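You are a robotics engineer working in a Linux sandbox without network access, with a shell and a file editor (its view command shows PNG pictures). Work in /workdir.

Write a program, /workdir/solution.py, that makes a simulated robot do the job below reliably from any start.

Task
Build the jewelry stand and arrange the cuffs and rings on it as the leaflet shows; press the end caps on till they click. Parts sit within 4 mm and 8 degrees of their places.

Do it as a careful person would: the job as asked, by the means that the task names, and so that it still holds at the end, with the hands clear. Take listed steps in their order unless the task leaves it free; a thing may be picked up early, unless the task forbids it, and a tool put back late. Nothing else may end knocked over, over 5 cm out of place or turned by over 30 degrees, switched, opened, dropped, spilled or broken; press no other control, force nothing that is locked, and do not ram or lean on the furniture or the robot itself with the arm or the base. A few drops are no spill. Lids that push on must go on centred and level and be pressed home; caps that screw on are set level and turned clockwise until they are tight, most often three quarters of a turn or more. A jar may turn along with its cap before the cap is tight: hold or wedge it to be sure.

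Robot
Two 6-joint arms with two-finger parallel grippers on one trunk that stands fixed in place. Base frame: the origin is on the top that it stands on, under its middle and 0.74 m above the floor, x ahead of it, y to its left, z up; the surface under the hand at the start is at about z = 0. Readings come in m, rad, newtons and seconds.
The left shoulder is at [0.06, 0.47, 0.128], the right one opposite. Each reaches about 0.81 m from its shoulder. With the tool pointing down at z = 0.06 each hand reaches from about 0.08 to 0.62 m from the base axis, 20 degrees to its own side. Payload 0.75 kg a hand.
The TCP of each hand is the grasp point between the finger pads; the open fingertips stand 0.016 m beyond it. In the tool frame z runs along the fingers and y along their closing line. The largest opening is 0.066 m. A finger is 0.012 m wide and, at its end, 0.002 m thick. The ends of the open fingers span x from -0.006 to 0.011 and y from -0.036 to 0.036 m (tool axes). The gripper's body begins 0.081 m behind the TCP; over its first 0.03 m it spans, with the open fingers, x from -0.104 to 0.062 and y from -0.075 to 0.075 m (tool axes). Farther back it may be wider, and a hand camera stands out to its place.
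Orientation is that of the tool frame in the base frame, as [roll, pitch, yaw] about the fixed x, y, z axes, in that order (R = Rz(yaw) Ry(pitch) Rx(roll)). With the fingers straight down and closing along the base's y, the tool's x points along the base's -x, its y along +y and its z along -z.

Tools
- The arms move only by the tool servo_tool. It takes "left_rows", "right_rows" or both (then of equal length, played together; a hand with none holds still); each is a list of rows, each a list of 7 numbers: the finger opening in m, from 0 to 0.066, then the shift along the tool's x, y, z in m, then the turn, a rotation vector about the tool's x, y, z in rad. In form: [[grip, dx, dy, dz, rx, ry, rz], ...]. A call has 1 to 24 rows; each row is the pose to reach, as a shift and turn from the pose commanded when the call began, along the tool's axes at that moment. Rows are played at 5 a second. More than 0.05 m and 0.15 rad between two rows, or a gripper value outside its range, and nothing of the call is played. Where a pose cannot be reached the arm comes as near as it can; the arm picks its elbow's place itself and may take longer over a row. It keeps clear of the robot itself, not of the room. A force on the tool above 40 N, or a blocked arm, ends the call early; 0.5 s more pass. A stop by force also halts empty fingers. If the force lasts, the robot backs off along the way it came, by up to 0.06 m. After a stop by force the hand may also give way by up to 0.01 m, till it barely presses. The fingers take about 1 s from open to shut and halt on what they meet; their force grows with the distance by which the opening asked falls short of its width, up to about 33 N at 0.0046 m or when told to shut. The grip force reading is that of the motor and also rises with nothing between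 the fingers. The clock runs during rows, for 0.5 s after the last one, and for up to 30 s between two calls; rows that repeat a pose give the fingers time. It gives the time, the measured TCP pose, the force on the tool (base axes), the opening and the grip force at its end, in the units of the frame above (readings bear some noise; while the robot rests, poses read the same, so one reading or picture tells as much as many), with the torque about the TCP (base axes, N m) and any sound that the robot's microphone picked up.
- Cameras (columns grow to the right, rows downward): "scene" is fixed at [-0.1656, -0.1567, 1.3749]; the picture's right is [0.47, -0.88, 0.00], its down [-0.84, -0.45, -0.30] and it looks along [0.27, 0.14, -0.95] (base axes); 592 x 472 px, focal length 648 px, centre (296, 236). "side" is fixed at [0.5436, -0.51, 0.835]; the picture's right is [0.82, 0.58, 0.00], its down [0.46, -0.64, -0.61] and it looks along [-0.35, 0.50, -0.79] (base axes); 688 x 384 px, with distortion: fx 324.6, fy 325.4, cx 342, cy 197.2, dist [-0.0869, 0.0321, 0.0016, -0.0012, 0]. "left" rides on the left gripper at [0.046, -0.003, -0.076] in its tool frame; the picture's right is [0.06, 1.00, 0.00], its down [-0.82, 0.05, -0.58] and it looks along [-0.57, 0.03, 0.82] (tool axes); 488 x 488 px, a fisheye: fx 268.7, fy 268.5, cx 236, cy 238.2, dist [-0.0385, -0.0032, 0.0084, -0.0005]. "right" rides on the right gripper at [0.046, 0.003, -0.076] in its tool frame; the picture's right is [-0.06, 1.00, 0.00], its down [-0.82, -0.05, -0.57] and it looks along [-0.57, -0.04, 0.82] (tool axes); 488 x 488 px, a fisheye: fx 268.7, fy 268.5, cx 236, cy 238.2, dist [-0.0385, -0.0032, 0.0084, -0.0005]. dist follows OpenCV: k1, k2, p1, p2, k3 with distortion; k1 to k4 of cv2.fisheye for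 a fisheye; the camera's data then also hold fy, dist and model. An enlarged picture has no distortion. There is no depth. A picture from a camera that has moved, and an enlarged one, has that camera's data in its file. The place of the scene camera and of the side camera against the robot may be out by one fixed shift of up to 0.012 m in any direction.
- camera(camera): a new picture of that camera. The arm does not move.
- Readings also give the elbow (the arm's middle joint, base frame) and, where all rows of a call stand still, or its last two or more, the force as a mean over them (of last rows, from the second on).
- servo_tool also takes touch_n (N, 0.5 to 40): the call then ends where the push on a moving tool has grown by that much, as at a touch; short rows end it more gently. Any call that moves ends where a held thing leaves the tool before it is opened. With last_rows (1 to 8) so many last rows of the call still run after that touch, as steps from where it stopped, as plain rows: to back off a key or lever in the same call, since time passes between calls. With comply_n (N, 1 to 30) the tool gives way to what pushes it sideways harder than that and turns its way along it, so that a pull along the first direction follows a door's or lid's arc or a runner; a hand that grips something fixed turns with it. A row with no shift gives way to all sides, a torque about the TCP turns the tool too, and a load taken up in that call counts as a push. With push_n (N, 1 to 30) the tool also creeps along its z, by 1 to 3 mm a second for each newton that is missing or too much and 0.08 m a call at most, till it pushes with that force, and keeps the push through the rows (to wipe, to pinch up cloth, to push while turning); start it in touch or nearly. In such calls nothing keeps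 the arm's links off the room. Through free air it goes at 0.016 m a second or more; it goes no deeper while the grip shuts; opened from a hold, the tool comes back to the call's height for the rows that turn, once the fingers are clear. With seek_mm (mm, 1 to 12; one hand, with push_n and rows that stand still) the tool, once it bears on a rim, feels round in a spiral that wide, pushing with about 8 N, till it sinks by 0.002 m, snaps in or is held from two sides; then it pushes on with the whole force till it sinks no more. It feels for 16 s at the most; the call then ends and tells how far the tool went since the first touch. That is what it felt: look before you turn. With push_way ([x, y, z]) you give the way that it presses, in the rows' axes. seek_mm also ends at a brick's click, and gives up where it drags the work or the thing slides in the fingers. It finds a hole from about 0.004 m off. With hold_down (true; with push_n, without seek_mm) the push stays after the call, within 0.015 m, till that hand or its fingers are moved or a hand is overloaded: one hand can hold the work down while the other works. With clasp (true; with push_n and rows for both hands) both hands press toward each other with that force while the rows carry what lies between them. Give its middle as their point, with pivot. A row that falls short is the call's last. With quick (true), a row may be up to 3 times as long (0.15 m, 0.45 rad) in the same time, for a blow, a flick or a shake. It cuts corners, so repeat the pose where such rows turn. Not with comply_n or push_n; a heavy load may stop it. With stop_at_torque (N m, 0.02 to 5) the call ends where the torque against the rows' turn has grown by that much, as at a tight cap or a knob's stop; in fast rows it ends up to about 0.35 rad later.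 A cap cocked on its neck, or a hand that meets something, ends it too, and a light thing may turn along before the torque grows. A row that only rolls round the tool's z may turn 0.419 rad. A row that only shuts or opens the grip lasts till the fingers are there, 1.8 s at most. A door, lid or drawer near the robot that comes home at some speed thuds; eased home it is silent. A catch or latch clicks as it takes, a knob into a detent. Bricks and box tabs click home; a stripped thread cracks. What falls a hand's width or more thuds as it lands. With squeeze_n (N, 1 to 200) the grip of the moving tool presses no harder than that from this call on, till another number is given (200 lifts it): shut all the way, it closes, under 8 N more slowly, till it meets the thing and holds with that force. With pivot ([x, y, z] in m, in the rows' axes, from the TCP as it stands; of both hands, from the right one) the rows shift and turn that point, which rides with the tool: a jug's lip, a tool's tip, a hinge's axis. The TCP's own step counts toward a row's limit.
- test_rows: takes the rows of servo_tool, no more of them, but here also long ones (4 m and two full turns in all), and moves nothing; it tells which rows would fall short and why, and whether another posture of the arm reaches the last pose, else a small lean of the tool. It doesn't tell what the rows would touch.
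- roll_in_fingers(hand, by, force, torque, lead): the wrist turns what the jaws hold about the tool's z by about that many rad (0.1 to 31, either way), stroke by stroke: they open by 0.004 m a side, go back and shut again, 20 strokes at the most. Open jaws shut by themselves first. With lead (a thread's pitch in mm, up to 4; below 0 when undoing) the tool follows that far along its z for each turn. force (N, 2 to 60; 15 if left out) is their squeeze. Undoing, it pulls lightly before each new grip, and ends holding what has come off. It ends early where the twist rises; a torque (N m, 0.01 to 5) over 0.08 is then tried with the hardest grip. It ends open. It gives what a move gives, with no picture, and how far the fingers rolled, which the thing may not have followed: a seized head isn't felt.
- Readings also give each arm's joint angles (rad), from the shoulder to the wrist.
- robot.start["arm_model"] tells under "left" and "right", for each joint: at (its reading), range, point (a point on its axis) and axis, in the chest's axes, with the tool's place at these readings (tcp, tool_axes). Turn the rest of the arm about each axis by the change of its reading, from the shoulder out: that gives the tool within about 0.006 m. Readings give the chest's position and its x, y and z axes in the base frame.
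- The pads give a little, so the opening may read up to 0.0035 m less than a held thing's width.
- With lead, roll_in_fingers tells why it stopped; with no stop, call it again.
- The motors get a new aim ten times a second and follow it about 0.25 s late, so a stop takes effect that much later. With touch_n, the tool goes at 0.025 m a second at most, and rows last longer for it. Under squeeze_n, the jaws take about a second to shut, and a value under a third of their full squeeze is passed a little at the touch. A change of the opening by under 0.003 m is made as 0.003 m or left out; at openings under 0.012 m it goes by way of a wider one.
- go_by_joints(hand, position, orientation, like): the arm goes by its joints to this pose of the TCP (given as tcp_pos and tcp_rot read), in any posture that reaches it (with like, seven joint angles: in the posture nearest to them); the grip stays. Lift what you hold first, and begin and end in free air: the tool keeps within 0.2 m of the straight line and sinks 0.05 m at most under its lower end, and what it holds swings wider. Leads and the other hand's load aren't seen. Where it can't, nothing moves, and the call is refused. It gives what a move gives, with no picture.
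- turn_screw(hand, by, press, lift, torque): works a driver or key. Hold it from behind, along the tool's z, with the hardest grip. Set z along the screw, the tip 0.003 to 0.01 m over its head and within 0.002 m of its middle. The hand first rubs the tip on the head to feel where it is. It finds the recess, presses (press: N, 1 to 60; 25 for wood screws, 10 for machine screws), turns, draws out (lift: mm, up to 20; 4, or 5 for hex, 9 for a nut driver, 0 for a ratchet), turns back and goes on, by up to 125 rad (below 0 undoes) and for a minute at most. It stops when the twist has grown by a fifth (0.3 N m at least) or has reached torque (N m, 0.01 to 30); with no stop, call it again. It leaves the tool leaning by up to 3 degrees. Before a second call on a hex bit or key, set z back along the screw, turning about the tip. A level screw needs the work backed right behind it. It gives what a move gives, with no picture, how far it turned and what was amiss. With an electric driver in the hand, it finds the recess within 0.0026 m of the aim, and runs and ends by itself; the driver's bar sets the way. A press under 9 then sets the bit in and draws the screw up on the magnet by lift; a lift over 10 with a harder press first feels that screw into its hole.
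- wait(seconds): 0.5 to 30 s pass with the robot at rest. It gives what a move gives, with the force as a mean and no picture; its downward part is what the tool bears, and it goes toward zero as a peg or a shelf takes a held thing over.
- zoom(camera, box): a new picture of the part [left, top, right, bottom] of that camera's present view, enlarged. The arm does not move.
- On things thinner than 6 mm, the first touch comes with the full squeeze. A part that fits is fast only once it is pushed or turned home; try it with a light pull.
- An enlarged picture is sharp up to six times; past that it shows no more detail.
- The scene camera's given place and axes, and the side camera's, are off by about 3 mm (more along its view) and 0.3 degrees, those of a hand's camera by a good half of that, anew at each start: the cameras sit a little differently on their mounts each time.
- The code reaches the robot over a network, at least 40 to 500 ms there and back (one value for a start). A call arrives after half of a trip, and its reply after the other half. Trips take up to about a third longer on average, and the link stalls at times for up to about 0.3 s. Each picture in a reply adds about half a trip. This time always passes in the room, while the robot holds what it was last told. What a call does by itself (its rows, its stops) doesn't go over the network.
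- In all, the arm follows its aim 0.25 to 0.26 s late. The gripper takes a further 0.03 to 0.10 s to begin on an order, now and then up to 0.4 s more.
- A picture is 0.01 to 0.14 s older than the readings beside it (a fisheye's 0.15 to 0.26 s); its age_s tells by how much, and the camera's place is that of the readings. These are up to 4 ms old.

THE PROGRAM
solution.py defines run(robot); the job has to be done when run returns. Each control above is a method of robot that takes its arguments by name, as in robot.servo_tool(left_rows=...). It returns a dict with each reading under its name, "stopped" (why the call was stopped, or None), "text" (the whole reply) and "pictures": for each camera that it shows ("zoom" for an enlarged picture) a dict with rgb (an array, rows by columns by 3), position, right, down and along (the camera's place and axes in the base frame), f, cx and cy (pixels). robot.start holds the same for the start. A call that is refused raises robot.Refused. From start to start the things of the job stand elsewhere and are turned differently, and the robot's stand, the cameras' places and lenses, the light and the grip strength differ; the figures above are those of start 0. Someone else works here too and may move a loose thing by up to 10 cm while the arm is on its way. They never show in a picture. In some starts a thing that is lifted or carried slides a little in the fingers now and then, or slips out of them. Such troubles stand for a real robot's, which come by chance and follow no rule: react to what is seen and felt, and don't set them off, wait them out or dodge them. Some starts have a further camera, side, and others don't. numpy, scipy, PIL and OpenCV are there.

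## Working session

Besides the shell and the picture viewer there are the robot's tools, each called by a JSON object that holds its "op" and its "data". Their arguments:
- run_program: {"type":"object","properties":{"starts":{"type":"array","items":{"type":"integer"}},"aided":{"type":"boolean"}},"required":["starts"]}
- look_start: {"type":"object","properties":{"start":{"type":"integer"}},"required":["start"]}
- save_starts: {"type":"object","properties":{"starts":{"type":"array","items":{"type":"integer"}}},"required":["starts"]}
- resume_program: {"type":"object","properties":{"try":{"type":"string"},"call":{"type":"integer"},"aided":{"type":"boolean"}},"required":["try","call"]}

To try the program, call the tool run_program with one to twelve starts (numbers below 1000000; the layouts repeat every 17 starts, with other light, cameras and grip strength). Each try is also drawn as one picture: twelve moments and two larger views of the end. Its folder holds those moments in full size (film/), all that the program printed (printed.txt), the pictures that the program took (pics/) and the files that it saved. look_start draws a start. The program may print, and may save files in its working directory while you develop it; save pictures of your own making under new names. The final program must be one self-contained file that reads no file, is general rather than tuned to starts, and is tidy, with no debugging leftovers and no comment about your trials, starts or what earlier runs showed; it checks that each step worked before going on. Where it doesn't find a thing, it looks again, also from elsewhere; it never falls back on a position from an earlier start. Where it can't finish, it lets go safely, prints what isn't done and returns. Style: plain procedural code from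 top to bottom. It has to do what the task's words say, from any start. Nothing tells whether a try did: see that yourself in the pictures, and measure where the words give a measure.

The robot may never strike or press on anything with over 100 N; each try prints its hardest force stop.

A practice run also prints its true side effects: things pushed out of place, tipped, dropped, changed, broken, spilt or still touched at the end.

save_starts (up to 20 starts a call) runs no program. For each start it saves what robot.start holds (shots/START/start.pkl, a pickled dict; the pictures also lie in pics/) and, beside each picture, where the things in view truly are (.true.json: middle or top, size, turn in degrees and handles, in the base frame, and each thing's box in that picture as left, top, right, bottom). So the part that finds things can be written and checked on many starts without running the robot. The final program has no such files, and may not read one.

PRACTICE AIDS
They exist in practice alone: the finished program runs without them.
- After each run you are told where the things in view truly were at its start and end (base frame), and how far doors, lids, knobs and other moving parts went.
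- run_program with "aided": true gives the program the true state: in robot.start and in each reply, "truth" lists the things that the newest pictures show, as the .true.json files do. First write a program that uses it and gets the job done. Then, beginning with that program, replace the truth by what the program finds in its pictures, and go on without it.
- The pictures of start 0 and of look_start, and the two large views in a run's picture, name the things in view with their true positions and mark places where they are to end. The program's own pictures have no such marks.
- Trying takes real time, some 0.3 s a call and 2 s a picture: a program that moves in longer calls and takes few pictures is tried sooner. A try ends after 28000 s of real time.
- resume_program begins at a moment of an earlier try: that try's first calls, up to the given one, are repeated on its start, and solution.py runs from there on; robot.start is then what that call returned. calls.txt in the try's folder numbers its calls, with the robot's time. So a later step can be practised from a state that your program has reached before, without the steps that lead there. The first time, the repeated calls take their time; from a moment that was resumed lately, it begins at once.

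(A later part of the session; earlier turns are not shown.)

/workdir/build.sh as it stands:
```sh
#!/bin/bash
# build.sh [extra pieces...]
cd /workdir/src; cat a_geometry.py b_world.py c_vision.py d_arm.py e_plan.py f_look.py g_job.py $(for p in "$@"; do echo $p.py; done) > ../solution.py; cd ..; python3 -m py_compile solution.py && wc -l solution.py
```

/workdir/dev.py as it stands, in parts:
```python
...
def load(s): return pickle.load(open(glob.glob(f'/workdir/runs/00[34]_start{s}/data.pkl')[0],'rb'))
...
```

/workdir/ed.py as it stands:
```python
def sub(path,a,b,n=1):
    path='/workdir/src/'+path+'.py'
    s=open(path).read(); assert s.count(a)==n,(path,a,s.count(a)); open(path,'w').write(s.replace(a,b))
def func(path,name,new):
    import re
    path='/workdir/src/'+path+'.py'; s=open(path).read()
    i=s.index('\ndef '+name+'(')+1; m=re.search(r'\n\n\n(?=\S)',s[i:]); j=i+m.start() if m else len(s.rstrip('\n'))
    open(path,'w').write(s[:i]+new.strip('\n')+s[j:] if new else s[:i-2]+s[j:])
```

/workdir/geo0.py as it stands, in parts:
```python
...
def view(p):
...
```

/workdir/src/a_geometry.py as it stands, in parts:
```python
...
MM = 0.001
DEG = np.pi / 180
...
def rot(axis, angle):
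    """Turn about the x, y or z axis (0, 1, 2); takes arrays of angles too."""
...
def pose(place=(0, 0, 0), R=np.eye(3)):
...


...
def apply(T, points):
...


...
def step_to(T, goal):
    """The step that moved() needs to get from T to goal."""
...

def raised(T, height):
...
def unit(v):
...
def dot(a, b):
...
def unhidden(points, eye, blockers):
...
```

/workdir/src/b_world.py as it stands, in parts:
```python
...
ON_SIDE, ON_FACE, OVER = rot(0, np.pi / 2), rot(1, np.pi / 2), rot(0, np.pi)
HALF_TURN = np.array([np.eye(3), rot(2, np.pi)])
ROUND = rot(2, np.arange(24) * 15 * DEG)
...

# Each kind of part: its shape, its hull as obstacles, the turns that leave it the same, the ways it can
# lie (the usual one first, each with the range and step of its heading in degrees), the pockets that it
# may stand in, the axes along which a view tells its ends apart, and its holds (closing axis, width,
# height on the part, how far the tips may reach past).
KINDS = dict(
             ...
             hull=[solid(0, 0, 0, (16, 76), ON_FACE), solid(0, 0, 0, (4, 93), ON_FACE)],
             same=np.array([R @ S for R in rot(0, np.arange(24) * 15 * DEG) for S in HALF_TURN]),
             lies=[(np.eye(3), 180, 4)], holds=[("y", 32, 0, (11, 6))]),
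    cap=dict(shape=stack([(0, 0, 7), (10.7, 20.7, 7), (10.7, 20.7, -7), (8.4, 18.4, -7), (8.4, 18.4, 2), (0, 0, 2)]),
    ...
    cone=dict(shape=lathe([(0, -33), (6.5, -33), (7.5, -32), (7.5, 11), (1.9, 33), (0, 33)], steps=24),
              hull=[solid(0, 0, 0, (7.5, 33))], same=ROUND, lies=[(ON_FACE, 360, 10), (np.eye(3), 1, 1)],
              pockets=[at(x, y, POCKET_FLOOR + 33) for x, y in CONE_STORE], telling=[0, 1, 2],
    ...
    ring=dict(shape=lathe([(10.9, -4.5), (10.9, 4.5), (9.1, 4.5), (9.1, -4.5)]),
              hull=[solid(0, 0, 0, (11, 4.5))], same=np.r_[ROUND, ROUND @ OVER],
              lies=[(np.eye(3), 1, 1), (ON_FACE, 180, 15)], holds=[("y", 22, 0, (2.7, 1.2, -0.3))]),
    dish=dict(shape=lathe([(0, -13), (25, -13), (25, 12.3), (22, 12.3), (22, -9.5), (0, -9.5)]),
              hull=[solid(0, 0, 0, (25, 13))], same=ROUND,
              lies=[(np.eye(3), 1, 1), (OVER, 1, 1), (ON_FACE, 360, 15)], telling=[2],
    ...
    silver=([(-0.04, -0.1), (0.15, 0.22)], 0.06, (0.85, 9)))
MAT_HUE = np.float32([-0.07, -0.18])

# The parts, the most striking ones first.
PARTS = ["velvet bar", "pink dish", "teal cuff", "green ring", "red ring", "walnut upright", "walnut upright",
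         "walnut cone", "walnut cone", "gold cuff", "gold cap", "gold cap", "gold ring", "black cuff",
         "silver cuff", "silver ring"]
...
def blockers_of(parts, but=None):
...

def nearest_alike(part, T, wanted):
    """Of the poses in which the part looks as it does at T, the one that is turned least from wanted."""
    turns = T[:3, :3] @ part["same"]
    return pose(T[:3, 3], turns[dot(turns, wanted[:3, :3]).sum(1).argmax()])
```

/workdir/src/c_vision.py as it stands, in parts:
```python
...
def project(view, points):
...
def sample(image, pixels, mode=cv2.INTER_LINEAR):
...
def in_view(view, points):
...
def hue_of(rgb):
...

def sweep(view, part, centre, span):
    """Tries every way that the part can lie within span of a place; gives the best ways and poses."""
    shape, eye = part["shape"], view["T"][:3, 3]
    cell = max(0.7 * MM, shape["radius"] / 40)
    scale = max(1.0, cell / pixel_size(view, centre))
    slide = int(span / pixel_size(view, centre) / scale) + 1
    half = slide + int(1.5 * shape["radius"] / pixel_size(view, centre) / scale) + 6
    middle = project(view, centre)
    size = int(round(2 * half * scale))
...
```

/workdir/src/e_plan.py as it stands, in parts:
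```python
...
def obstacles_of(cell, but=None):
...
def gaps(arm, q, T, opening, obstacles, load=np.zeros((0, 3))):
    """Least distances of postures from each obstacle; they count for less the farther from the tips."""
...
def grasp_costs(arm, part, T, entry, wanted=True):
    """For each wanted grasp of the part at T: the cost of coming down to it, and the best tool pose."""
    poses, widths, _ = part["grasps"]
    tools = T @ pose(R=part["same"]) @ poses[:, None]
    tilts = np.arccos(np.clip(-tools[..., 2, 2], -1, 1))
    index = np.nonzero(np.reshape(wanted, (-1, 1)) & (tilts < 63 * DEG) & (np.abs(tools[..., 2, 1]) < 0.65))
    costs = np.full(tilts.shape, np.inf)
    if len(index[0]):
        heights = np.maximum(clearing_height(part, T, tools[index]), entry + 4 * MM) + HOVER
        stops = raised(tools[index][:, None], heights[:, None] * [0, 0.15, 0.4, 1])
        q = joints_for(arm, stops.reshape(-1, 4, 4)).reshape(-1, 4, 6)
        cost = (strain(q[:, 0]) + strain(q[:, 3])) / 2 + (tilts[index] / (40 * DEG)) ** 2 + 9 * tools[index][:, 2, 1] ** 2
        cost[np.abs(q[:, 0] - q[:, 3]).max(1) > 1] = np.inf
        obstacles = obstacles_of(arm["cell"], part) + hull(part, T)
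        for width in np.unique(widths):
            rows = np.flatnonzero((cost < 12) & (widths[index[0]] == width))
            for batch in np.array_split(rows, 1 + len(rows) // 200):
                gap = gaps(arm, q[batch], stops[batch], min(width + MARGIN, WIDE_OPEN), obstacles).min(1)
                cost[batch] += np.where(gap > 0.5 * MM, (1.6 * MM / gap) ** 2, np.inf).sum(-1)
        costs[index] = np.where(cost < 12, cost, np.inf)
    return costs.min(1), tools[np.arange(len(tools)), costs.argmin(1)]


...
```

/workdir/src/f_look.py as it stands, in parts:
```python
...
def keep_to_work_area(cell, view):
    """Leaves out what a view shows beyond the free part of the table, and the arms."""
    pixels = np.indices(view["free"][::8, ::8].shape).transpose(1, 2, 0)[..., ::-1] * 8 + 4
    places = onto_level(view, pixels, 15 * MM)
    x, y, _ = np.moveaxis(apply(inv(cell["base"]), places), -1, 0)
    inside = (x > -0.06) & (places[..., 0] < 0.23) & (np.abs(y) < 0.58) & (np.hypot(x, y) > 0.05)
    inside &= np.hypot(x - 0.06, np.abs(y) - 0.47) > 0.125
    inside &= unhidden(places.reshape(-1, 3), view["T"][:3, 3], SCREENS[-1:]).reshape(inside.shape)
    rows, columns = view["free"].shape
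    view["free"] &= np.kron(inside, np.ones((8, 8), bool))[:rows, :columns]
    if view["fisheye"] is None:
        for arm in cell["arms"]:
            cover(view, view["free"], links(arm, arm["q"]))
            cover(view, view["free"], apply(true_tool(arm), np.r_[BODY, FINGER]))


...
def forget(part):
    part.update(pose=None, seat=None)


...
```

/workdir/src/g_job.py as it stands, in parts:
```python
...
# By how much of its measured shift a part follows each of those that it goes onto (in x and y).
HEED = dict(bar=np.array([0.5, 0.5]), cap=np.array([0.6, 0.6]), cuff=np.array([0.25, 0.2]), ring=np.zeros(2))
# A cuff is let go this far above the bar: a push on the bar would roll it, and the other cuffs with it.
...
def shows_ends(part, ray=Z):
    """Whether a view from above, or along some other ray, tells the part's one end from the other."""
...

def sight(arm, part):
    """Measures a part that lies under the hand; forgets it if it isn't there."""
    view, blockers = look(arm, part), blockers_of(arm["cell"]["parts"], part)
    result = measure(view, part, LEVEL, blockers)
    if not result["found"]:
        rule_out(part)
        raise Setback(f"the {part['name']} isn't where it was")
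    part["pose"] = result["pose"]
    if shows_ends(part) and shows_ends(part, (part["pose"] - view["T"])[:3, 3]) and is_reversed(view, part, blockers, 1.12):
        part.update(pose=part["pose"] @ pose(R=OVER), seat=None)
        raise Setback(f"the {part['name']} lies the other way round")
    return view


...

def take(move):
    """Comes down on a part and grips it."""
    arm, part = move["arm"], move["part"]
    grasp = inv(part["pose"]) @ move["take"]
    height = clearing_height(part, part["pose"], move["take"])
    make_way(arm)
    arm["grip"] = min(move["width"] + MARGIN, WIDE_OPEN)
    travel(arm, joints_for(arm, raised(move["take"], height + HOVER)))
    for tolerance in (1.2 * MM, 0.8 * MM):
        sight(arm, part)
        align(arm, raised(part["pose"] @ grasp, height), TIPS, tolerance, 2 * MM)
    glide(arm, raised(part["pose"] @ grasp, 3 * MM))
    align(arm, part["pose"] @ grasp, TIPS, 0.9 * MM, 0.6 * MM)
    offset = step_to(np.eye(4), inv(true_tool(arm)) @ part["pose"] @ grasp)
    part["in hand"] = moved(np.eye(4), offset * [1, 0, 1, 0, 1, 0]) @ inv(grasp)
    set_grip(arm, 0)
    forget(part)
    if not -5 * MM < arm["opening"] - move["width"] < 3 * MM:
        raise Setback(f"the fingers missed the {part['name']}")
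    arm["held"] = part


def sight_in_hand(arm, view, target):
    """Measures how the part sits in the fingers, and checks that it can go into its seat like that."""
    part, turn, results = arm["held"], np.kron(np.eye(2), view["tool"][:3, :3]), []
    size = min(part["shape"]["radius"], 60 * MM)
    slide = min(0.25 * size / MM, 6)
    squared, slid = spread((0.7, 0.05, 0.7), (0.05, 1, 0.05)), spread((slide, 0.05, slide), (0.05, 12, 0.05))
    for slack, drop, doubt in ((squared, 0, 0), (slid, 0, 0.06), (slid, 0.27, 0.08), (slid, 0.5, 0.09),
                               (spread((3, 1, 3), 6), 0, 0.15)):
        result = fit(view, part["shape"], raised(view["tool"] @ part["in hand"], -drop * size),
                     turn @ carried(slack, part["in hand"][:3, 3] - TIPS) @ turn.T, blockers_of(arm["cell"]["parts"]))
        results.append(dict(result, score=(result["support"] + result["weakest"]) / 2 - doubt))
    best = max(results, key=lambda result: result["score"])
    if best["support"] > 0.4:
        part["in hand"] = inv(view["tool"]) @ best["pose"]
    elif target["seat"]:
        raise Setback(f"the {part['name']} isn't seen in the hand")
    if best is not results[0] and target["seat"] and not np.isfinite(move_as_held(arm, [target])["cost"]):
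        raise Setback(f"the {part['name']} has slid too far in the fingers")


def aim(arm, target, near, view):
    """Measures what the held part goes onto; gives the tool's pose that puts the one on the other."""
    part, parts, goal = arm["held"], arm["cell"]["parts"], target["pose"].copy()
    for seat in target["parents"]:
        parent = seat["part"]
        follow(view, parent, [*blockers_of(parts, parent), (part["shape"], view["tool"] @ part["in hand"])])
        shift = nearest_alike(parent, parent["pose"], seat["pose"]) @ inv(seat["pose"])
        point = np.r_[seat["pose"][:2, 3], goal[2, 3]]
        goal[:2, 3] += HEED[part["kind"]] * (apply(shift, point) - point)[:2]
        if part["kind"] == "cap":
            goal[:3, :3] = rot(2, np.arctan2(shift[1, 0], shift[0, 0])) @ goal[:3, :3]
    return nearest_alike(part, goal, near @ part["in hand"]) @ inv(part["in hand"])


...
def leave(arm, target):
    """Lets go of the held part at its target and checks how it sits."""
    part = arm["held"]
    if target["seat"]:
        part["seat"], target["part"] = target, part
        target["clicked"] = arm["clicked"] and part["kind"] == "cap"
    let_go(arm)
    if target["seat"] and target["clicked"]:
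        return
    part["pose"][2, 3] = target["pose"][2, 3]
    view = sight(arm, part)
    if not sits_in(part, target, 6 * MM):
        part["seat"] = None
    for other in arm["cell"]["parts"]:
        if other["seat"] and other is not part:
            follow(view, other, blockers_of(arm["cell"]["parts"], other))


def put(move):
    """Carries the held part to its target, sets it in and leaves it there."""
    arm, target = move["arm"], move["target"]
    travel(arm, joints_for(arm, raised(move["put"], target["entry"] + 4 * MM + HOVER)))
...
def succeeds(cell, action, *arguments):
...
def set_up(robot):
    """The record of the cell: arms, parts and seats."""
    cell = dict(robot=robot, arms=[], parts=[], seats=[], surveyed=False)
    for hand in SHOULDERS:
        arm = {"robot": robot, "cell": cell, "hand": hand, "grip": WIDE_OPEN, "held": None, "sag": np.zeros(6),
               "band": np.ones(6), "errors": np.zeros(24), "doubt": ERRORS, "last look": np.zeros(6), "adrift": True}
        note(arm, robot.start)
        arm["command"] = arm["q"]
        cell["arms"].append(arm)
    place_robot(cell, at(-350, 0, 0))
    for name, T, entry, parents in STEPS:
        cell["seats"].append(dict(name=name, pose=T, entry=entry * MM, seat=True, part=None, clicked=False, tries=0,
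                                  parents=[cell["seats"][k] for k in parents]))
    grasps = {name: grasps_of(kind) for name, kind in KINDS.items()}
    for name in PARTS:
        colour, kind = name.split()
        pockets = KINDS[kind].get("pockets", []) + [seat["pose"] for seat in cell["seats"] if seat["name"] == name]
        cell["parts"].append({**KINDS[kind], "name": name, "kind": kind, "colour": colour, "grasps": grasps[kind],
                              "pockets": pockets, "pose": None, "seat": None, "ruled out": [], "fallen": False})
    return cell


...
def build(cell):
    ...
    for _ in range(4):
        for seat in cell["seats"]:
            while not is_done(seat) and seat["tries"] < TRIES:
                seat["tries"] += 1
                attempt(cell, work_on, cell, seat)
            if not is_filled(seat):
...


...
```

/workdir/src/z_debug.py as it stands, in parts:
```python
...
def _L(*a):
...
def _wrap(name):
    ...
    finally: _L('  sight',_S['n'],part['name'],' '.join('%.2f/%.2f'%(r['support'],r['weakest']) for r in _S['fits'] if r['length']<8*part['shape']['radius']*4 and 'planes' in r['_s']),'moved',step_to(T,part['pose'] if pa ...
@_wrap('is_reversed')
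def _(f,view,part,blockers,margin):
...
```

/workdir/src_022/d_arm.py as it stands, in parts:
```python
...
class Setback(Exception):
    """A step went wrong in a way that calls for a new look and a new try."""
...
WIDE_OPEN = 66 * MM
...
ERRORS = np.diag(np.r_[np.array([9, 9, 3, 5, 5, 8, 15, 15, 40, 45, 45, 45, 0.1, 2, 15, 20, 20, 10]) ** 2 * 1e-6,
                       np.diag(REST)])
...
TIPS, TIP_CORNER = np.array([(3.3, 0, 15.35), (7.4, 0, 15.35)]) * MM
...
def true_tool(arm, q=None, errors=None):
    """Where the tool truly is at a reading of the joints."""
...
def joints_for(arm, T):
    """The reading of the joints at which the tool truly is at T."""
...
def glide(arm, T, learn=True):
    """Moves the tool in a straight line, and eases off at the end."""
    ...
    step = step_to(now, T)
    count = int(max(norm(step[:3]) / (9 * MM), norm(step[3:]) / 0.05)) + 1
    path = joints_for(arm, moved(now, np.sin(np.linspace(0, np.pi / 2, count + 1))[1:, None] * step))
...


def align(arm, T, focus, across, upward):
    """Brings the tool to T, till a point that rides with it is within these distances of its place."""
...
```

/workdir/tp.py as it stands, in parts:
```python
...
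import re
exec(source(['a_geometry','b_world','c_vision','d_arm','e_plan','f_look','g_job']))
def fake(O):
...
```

```bash
cd /workdir && cat cc.py cc2.py cc3.py; cat lk.py; cat st.py; cat ev.py; cat res.sh
```

```text
from lk import *
out=[]
for r in sorted(glob.glob('/workdir/runs/0[23]*')):
    r=r.split('/')[-1]
    try: L=[l.split() for l in open(f'runs/{r}/log.txt',errors='ignore')]
    except: continue
    k=0
    for w in L:
        if len(w)>4 and w[1]=='PLAN': k=0
        if len(w)>4 and w[1]=='sight' and w[4] in('ring','cuff') and 'None' not in w:
            n=int(w[2]); k+=1
            if k>2: continue
            try: d=pickle.load(open(f'runs/{r}/ov/%03d.pkl'%n,'rb')); cell,v,held,t=restore(d)
            except Exception as e: continue
            if not t: continue
            p=[p for p in cell['parts'] if p['name']==w[3]+' '+w[4]][0]
            if p['pose'] is None: continue
            b=blockers_of(cell['parts'],p); x=measure(v,p,LEVEL,b)
            if not x['found']: continue
            tt=min([k for k in t if w[4] in k['name'].replace('earring','').replace('ring cone','')],key=lambda k:norm(np.array(k['centre'])-d['O']-x['pose'][:3,3]))
            T=x['pose']; sh=p['shape']; eye=v['T'][:3,3]
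            sk=apply(T,sh['skin']); N=sh['skin_normals']@T[:3,:3].T
            ok=(dot(N,unit(eye-sk))>0.2)&unhidden(sk,eye,b+[(sh,T)])&in_view(v,sk)
            out.append((r,n,w[4],tt['name'].split()[0],k,sample(v['rgb'],project(v,sk[ok])),N[ok,2],v['light']))
pickle.dump(out,open('v/cc.pkl','wb')); print(len(out))
from tp import *
D=pickle.load(open('v/cc.pkl','rb')); im=np.full((1200,1400,3),255,np.uint8)
col=dict(gold=(0,160,255),silver=(150,150,150),black=(0,0,0),teal=(200,200,0),red=(0,0,255),green=(0,180,0))
for i in (0,1):
    for g in np.arange(-1.5,1.6,.5):
        for j in (0,1):
            cv2.line(im,(int(350+700*i+200*g),600*j),(int(350+700*i+200*g),600*j+599),(220,220,220) if g else (120,120,120)); cv2.line(im,(700*i,int(330+600*j-180*g)),(700*i+699,int(330+600*j-180*g)),(220,220,220) if g else (120,120,120))
for r,n,k,c,no,px,nz,(lvl,cast) in D:
    ok=(px[:,1]<200)&(nz>0.3); px=px[ok]
    h=np.median(hue_of(px),0)-cast; i=int(k=='cuff')
    for j,(x,y) in enumerate((h,np.log(np.percentile(px.mean(1),[25,50])/lvl))):
        cv2.circle(im,(int(350+700*i+200*x),int(330+600*j-180*y)),3,col[c],1 if no==1 else -1)
cv2.imwrite('/tmp/m.png',im)
from lk import *
np.set_printoptions(precision=2,suppress=True,linewidth=200)
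D=pickle.load(open('v/cc.pkl','rb')); S=dict(ring=['gold','silver','red','green'],cuff=['gold','silver','black','teal']); ims=[]
M={}
for r,n,k,c,no,px,nz,light in D:
    ok=(px[:,1]<200)&(nz>0.3)
    L={x:likeness(px,x,light)[ok].sum()/(ok.sum()+2) for x in S[k]}; o=max((x for x in L if x!=c),key=L.get)
    M.setdefault((k,c),[]).append([L[x] for x in S[k]])
    if L[o]>0.5*L[c] or L[c]<.15:
        print(r,n,k,c,no,ok.sum(),np.array(list(L.values())))
for k,v in M.items(): print(k,len(v),np.percentile(v,[1,50,99],axis=0).round(2).tolist())
from tp import *
def looks(r,a=0,b=9999):
    for f in sorted(glob.glob(f'/workdir/runs/{r}/ov/[0-9]*.pkl'),key=lambda f:int(f.split('/')[-1][:-4])):
        n=int(f.split('/')[-1][:-4])
        if a<=n<=b: yield n,pickle.load(open(f,'rb'))
_c={}
def restore(d):
    if 'c' not in _c: _c['c']=fake(d["O"])
    cell=_c['c']; rgb=cv2.imdecode(d['png'],1)
    v=make_view(dict(rgb=rgb,f=d['f'][0],fy=d['f'][1],cx=d['centre'][0]+.5,cy=d['centre'][1]+.5,model='fisheye',dist=d['fisheye']),d['T'])
    v.update(free=np.unpackbits(d['free'])[:rgb[...,0].size].reshape(rgb.shape[:2]),doubt=d['doubt'],tool=d['tool']); held=None
    for p,(n,T) in zip(cell['parts'],d['parts']):
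        p['pose']=T; p['seat']=None
        if T is not None:
            for s in cell['seats']:
                if s['name']==n and norm((s['pose']-T)[:3,3])<0.007: p['seat']=s; s['part']=p
        elif d['held'] and d['held'][0]==n and held is None: held=p; p['in hand']=d['held'][1]
    t=d['truth']; return cell,v,held,(t['things'] if isinstance(t,dict) else t)
import sys,re,glob
for a in sys.argv[1:]:
  for d in sorted(glob.glob('/workdir/runs/%s*'%a)):
    out=[]; cur=None
    for l in open(d+'/log.txt'):
        w=l.split()
        if len(w)<2: continue
        if w[1]=='PLAN': cur=[w[4][:3]+w[5][0].upper()+('*' if 'VIA' in l else '')+'@'+w[2]+':']; out.append(cur)
        elif w[1]=='lower' and cur is not None: cur.append('%.0f'%float(w[3]))
        elif w[1]=='pressed': cur.append('P'+w[2][0]+re.findall(r'(\d+):\[',l)[-2])
        elif w[1]=='PRESS': cur=['press@'+w[2]+':']; out.append(cur)
        elif w[1]=='inspect' and 'False' in l: out.append(['\n   '+' '.join(w[1:])+'\n  '])
        elif w[1]=='PUT' and 'loose' in l: cur.append('LOOSE')
        elif w[1] in('SETBACK','CRASH'): out.append(['\n   '+' '.join(w[1:])[:130]+'\n  '])
        elif w[1]=='REPLY' and "['heard: snap'" not in l and "None ['hardest" not in l and "None ['stops so far" not in l: out.append(['\n   '+' '.join(w[1:])[:150]+'\n  '])
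        elif 'LOST' in l: out.append(['LOST@'+w[2]])
        elif w[1]=='search' and w[0]!='4' and not (out and out[-1][0][:4] in('none',) ): out.append(['s'+w[2]])
        elif w[1]=='found' and 'None' in l and (not out or 'none' not in out[-1][0]): out.append(['none:'+w[2]+w[3]])
        elif w[1]=='END': out.append([' '.join(w)])
    print(d.split('/')[-1],' '.join(c[0]+','.join(c[1:]) for c in out))
import sys,glob,pickle,numpy as np
N={'gold cuff':(35,54,93),'silver cuff':(35,18,93),'black cuff':(35,-18,93),'teal cuff':(35,-54,93),'bar':(35,0,98)}
for a in sys.argv[1:]:
  for r in sorted(glob.glob(f'/workdir/runs/{a}*')):
    fs=sorted(glob.glob(r+'/ov/[0-9]*.pkl'),key=lambda f:int(f.split('/')[-1][:-4]))
    last={}
    for f in fs[-4:]:
        d=pickle.load(open(f,'rb')); T=d['truth']
        if not T: continue
        T=T['things'] if isinstance(T,dict) else T
        for t in T:
            c=(np.array(t['centre'])-d['O'])*1e3
            if c[2]>60: last[t['name']+('' if 'cuff' in t['name'] or 'bar' in t['name'] else '+-'[int(c[1]<0)])]=(c,t)
    print(r.split('/')[-1],' '.join('%s%s[%.0f,%.0f,%.0f]t%s'%(k[:3],k[-3:],c[0]-35,c[1]-round(c[1]/18)*18 if 'cuff' in k or 'bar' in k else c[1]-86*np.sign(c[1]),c[2],t.get('tilt')) for k,(c,t) in sorted(last.items(),key=lambda x:x[0][::-1])))
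print(t)
#!/bin/bash
# res.sh run call [stop-seat] : build solution.py to go on from a dumped state
./build.sh z_debug $4; echo "_STATE='$(base64 -w0 runs/$1/ov/state$(printf %04d $2).pkl)'; _STOP=${3:-0}" >> solution.py
```

```bash
cd /workdir && cp -r src src_030 && cat > e3.py <<'EOF'
from ed import *
# round parts: no twist is followed
sub('b_world','''# Each kind of part: its shape, its hull as obstacles, the turns that leave it the same, the ways it can
# lie (the usual one first, each with the range and step of its heading in degrees), the pockets that it
# may stand in, the axes along which a view tells its ends apart, and its holds (closing axis, width,
# height on the part, how far the tips may reach past).''',
'''# Each kind of part: its shape, its hull as obstacles, the turns that leave it the same, the axis that it
# is round about, the ways it can lie (the usual one first, each with the range and step of its heading
# in degrees), the pockets that it may stand in, the axes along which a view tells its ends apart, and
# its holds (closing axis, width, height on the part, how far the tips may reach past).''')
sub('b_world','''for S in HALF_TURN]),
             lies=''','''for S in HALF_TURN]), round=0,
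             lies=''')
sub('b_world','same=ROUND, lies=[(ON_FACE, 360, 10)','same=ROUND, round=2, lies=[(ON_FACE, 360, 10)')
sub('b_world','same=np.r_[ROUND, ROUND @ OVER],','same=np.r_[ROUND, ROUND @ OVER], round=2,')
sub('b_world','(25, 13))], same=ROUND,','(25, 13))], same=ROUND, round=2,')
func('b_world','nearest_alike','''
def nearest_alike(part, T, wanted):
    """Of the poses in which the part looks as it does at T, the one that is turned least from wanted."""
    turns = T[:3, :3] @ part["same"]
    T = pose(T[:3, 3], turns[dot(turns, wanted[:3, :3]).sum(1).argmax()])
    if "round" in part:
        T = T @ pose(R=rot(part["round"], step_to(T, wanted)[3:] @ T[:3, part["round"]]))
    return T
''')
sub('b_world','''MAT_HUE = np.float32([-0.07, -0.18])
''','''MAT_HUE = np.float32([-0.07, -0.18])
# Hue and brightness of the upper faces of the cuffs and rings, seen from close by.
TINTS = dict(gold=(0.24, 0.8, 0.06), silver=(0.06, 0.08, 0.06), black=(0.06, 0.08, -0.35),
             teal=(-0.9, -0.4, 0.06), red=(1.1, 0.65, 0.06), green=(-0.5, 0.3, 0.06))
''')
sub('c_vision','''def sweep(view, part, centre, span):''','''def tint_of(view, part, blockers):
    """Hue and brightness of a part's upper faces, without the glints; None if too little of them shows."""
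    shape, T, eye, (level, cast) = part["shape"], part["pose"], view["T"][:3, 3], view["light"]
    skin, normals = apply(T, shape["skin"]), shape["skin_normals"] @ T[:3, :3].T
    rgb = sample(view["rgb"], project(view, skin))
    rgb = rgb[(normals[:, 2] > 0.3) & (dot(normals, unit(eye - skin)) > 0.2) & (rgb[:, 1] < 200)
              & in_view(view, skin) & unhidden(skin, eye, [(shape, T), *blockers])]
    if len(rgb) < 5:
        return None
    return np.r_[np.median(hue_of(rgb), 0) - cast, np.log(np.median(rgb.mean(1) + 1) / level) / 2]


def sweep(view, part, centre, span):''')
sub('d_arm','norm(step[:3]) / (9 * MM)','norm(step[:3]) / (6 * MM)')
sub('e_plan','''        costs[index] = np.where(cost < 12, cost, np.inf)
''','''        cost[cost > 12] = np.inf
        for trouble in arm["troubles"]:
            apart = inv(trouble) @ tools[index]
            cost += 1.5 * (norm(apart[:, :3, 3], axis=1) < 60 * MM) * (np.trace(apart, 0, 1, 2) > 2 + 2 * np.cos(45 * DEG))
        costs[index] = cost
''')
sub('f_look','part.update(pose=None, seat=None)','part.update(pose=None, seat=None, tint=None)')
sub('g_job','cap=np.array([0.6, 0.6])','cap=np.array([0.5, 0.3])')
sub('g_job','''        if part["kind"] == "cap":
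            goal[:3, :3] = rot(2, np.arctan2(shift[1, 0], shift[0, 0])) @ goal[:3, :3]
''','')
sub('g_job','''    part["pose"] = result["pose"]
    if shows_ends(part) and''','''    part["pose"] = nearest_alike(part, result["pose"], part["pose"])
    if shows_ends(part) and''')
sub('g_job','''def take(move):''','''def check_colour(cell, view, part):
    """Where a close view shows that a cuff or ring was taken for another one, the two swap their records."""
    def misfit(seen, named):
        return 0 if seen["tint"] is None else norm(seen["tint"] - TINTS[named["colour"]]) ** 2

    part["tint"] = tint_of(view, part, blockers_of(cell["parts"], part))
    others = [part] + [other for other in cell["parts"] if other["kind"] == part["kind"] and not other["seat"]]
    other = min(others, key=lambda other: misfit(part, other) + misfit(other, part) - misfit(other, other))
    if other is not part and part["tint"] is not None:
        for key in ("pose", "tint", "ruled out"):
            part[key], other[key] = other[key], part[key]
        raise Setback(f"what was taken for the {part['name']} is the {other['name']}")


def take(move):''')
sub('g_job','''        sight(arm, part)
        align(arm, raised(part["pose"] @ grasp, height), TIPS, tolerance, 2 * MM)
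    glide(arm, raised(part["pose"] @ grasp, 3 * MM))
    align(arm, part["pose"] @ grasp, TIPS, 0.9 * MM, 0.6 * MM)
    offset = step_to(np.eye(4), inv(true_tool(arm)) @ part["pose"] @ grasp)
''','''        view = sight(arm, part)
        T = part["pose"] @ grasp
        if gaps(arm, joints_for(arm, T), T, arm["opening"], obstacles_of(arm["cell"], part)).min() < -MM:
            raise Setback(f"as the {part['name']} lies, there is no room for the fingers")
        align(arm, raised(T, height), TIPS, tolerance, 2 * MM)
    if part["kind"] in ("cuff", "ring") and not part["seat"]:
        check_colour(arm["cell"], view, part)
    glide(arm, raised(T, 3 * MM))
    align(arm, T, TIPS, 0.9 * MM, 0.6 * MM)
    offset = step_to(np.eye(4), inv(true_tool(arm)) @ T)
''')
sub('g_job','if best["support"] > 0.4:','if best["support"] > 0.35:')
sub('g_job','''    for arm in cell["arms"]:
        if not any(succeeds(cell, recover''','''    for arm in cell["arms"]:
        arm["troubles"].append(true_tool(arm))
        if not any(succeeds(cell, recover''')
sub('g_job','''        arm = {"robot": robot, "cell": cell, "hand": hand, "grip": WIDE_OPEN, "held": None, "sag": np.zeros(6),
               "band": np.ones(6), "errors": np.zeros(24), "doubt": ERRORS, "last look": np.zeros(6), "adrift": True}''',
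'''        arm = {"robot": robot, "cell": cell, "hand": hand, "grip": WIDE_OPEN, "held": None, "troubles": [],
               "sag": np.zeros(6), "band": np.ones(6), "adrift": True,
               "errors": np.zeros(24), "doubt": ERRORS, "last look": np.zeros(6)}''')
sub('g_job','''"pockets": pockets, "pose": None, "seat": None, "ruled out": [], "fallen": False})''',
'''"pockets": pockets, "pose": None, "seat": None, "tint": None, "ruled out": [],
                              "fallen": False})''')
sub('g_job','''        for seat in cell["seats"]:
            while not is_done''','''        for seat in cell["seats"]:
            for arm in cell["arms"]:
                arm["troubles"] = []
            while not is_done''')
sub('z_debug','''@_wrap('is_reversed')''','''@_wrap('tint_of')
def _(f,view,part,blockers):
    r=f(view,part,blockers); _L('  tint',part['name'],None if r is None else '%.2f %.2f %.2f'%tuple(r)); return r
@_wrap('is_reversed')''')
EOF
python3 e3.py && ./build.sh z_debug && cat tp.py | head -40
cat > cc4.py <<'EOF'
from lk import *
np.set_printoptions(precision=2,suppress=True,linewidth=200)
D=pickle.load(open('v/cc.pkl','rb')); S=dict(ring=['gold','silver','red','green'],cuff=['gold','silver','black','teal'])
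M={}
for r,n,k,c,no,px,nz,(lvl,cast) in D:
    px=px[(px[:,1]<200)&(nz>0.3)]
    if len(px)<5: print('few',r,n,k,c,no); continue
    t=np.r_[np.median(hue_of(px),0)-cast,np.log(np.median(px.mean(1)+1)/lvl)/2]
    M.setdefault((k,c),[]).append(t)
    d={x:norm(t-TINTS[x])**2 for x in S[k]}; o=min((x for x in d if x!=c),key=d.get)
    if d[o]<2.5*d[c]: print(r,n,k,c,no,len(px),t,o,'%.2f %.2f'%(d[c],d[o]))
for k,v in M.items(): print(k,len(v),np.percentile(v,[0,50,100],axis=0).round(2).tolist())
EOF
export OMP_NUM_THREADS=1 OPENBLAS_NUM_THREADS=1; python3 cc4.py
```

```text
2134 solution.py
from dev import *
import re
exec(source(['a_geometry','b_world','c_vision','d_arm','e_plan','f_look','g_job']))
def fake(O):
    global go_by_joints
    go_by_joints=lambda arm,q:arm.update(q=q,command=q,adrift=False,opening=0.066)
    class R: start=load(0)['start'] if 'start' in load(0) else pickle.load(open('/workdir/shots/0/start.pkl','rb'))
    cell=set_up(R); place_robot(cell,pose(-O))
    for arm in cell['arms']: go_by_joints(arm,parking(arm))
    return cell
def err(p,truth,O):
    T=p['pose']; c=apply(T,np.array([0,0,0.004*(p['kind']=='cuff')]))
    cand=[t for t in truth if p['kind'] in t['name'].replace('earring','').replace('ring cone','cone') and (p['kind'] not in('cuff','ring') or p['colour'] in t['name'])]
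    t=min(cand,key=lambda t:norm(np.array(t['centre'])-O-c)); return (c-np.array(t['centre'])+O)*1e3,t
def getview(a):
    if a.isdigit():
        s=int(a); d=load(s); O=origin(d['truth']); cell=fake(O)
        v=stitch(d['scene'],[t for t in d['tiles'] if t],pickle.load(open('ba.pkl','rb'))[1][s])
    else:
        s=int(a.split('start')[1])%17; d=load(s); O=origin(d['truth']); cell=fake(O)
        w=pickle.load(open(sorted(glob.glob(f'runs/{a}/view*.pkl'))[0],'rb'))
        v=make_view(dict(rgb=w['rgb'],f=w['f'][0],cx=w['centre'][0]+.5,cy=w['centre'][1]+.5),w['T'])
    keep_to_work_area(cell,v); return s,d,O,cell,v
if __name__=='__main__':
  ims=[]
  for a in sys.argv[1:]:
    s,d,O,cell,v=getview(a); t0=time.time(); parts=cell['parts']
    search(v,parts,0.22); line=[]
    for p in parts:
        if p['pose'] is None: line.append(p['name']+' NONE'); continue
        T=p['pose']; e,t=err(p,d['truth'],O); tilt=np.degrees(np.arccos(np.clip(T[2,2],-1,1)))
        if norm(e)>2.5 or (p['kind']!='bar' and min(abs(tilt-t['tilt']),abs(180-tilt-t['tilt'])+99*(p['kind']!='ring'))>5) or p['merit']<0.3:
            line.append('\n    %s m%.2f e%s tilt %.0f/%d'%(p['name'],p['merit'],e.round(1),tilt,t['tilt']))
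            ims.append(crop(project,v,T[:3,3],max(30,p['shape']['radius']*1.3/pixel_size(v,T[:3,3])),[(outline(p['shape'],T,v['T'][:3,3])[0],(0,255,0))],240))
    print(a,'%.0fs'%(time.time()-t0),'min %.2f'%min(p.get('merit',0) for p in parts),*line,flush=True)
    if a.isdigit(): pickle.dump((O,[p['pose'] for p in parts]),open(f'v/found{s}.pkl','wb'))
  if ims: mont(ims[:24],'v/m%s.png'%sys.argv[1],6)
020_start1021 605 ring gold 1 14 [0.09 0.57 0.35] silver 0.16 0.32
021_start1020 745 ring green 2 17 [-0.41  0.51 -0.48] silver 0.34 0.69
023_start1024 650 ring silver 2 17 [ 0.21  0.35 -0.18] gold 0.15 0.26
023_start1027 417 cuff silver 2 44 [ 0.08  0.03 -0.1 ] black 0.03 0.07
023_start1027 814 ring green 1 6 [-0.06  0.02  0.53] silver 0.49 0.24
023_start1027 817 ring green 2 10 [-0.15 -0.02  0.4 ] silver 0.35 0.17
024_start1030 678 ring gold 1 17 [0.13 0.63 0.43] silver 0.18 0.44
024_start1033 467 cuff black 1 39 [ 0.02 -0.07 -0.19] silver 0.05 0.09
024_start1034 795 ring green 2 17 [-0.49  0.35 -0.45] silver 0.26 0.64
028_start1022 665 ring gold 1 17 [0.16 0.59 0.55] silver 0.29 0.51
028_start1022 710 ring silver 2 17 [ 0.2   0.34 -0.1 ] gold 0.11 0.24
028_start1022 797 ring green 2 17 [-0.3   0.31 -0.51] silver 0.36 0.51
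028_start1035 447 cuff black 2 46 [ 0.06  0.09 -0.16] silver 0.04 0.05
028_start1035 796 ring green 2 17 [-0.14  0.22  0.03] silver 0.13 0.06
029_start1042 828 ring green 2 17 [-0.52  0.38 -0.65] silver 0.51 0.92
029_start1045 677 cuff teal 1 13 [-0.41 -0.24  0.44] silver 0.40 0.47
029_start1045 680 cuff teal 2 13 [-0.44 -0.25  0.43] silver 0.37 0.49
029_start1047 658 ring silver 2 8 [0.02 0.02 0.58] green 0.28 0.62
029_start1052 796 ring green 2 17 [-0.27  0.19  0.06] silver 0.06 0.12
030_start1054 817 ring green 2 17 [-0.44  0.47 -0.47] silver 0.31 0.68
030_start1056 697 ring gold 1 17 [0.23 0.73 0.71] silver 0.43 0.88
030_start1056 701 ring gold 2 17 [0.23 0.76 0.84] silver 0.60 1.09
030_start1056 742 ring silver 2 17 [ 0.24  0.33 -0.19] gold 0.16 0.28
030_start1056 927 ring green 2 17 [-0.42  0.31 -0.51] silver 0.34 0.61
030_start1057 557 cuff black 2 38 [ 0.04 -0.05 -0.21] silver 0.04 0.09
030_start1059 755 ring green 2 17 [-0.5   0.34 -0.46] silver 0.27 0.65
030_start1061 489 cuff silver 2 45 [ 0.06  0.01 -0.1 ] black 0.03 0.07
030_start1061 725 ring gold 1 17 [0.12 0.56 0.35] silver 0.16 0.32
030_start1062 670 ring red 1 16 [0.63 0.29 0.26] silver 0.39 0.41
030_start1063 839 ring silver 1 14 [-0.11 -0.25  0.66] green 0.49 0.82
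('cuff', 'gold') 132 [[0.22, 0.71, -0.28], [0.29, 0.92, -0.02], [0.38, 1.16, 0.28]]
('cuff', 'silver') 100 [[-0.05, -0.08, -0.1], [0.06, 0.05, 0.15], [0.15, 0.25, 0.32]]
('cuff', 'black') 102 [[-0.01, -0.11, -0.63], [0.05, -0.0, -0.3], [0.13, 0.17, -0.16]]
('cuff', 'teal') 94 [[-1.12, -0.61, -0.3], [-0.95, -0.45, 0.05], [-0.41, -0.18, 0.44]]
('ring', 'gold') 68 [[0.09, 0.56, -0.4], [0.23, 0.75, 0.09], [0.44, 1.15, 0.84]]
('ring', 'silver') 72 [[-0.11, -0.25, -0.32], [0.06, 0.08, 0.07], [0.24, 0.35, 0.66]]
('ring', 'red') 68 [[0.63, 0.29, -0.47], [1.17, 0.65, -0.05], [1.39, 0.91, 0.26]]
('ring', 'green') 68 [[-0.61, -0.02, -0.65], [-0.51, 0.29, -0.08], [-0.06, 0.51, 0.53]]
```

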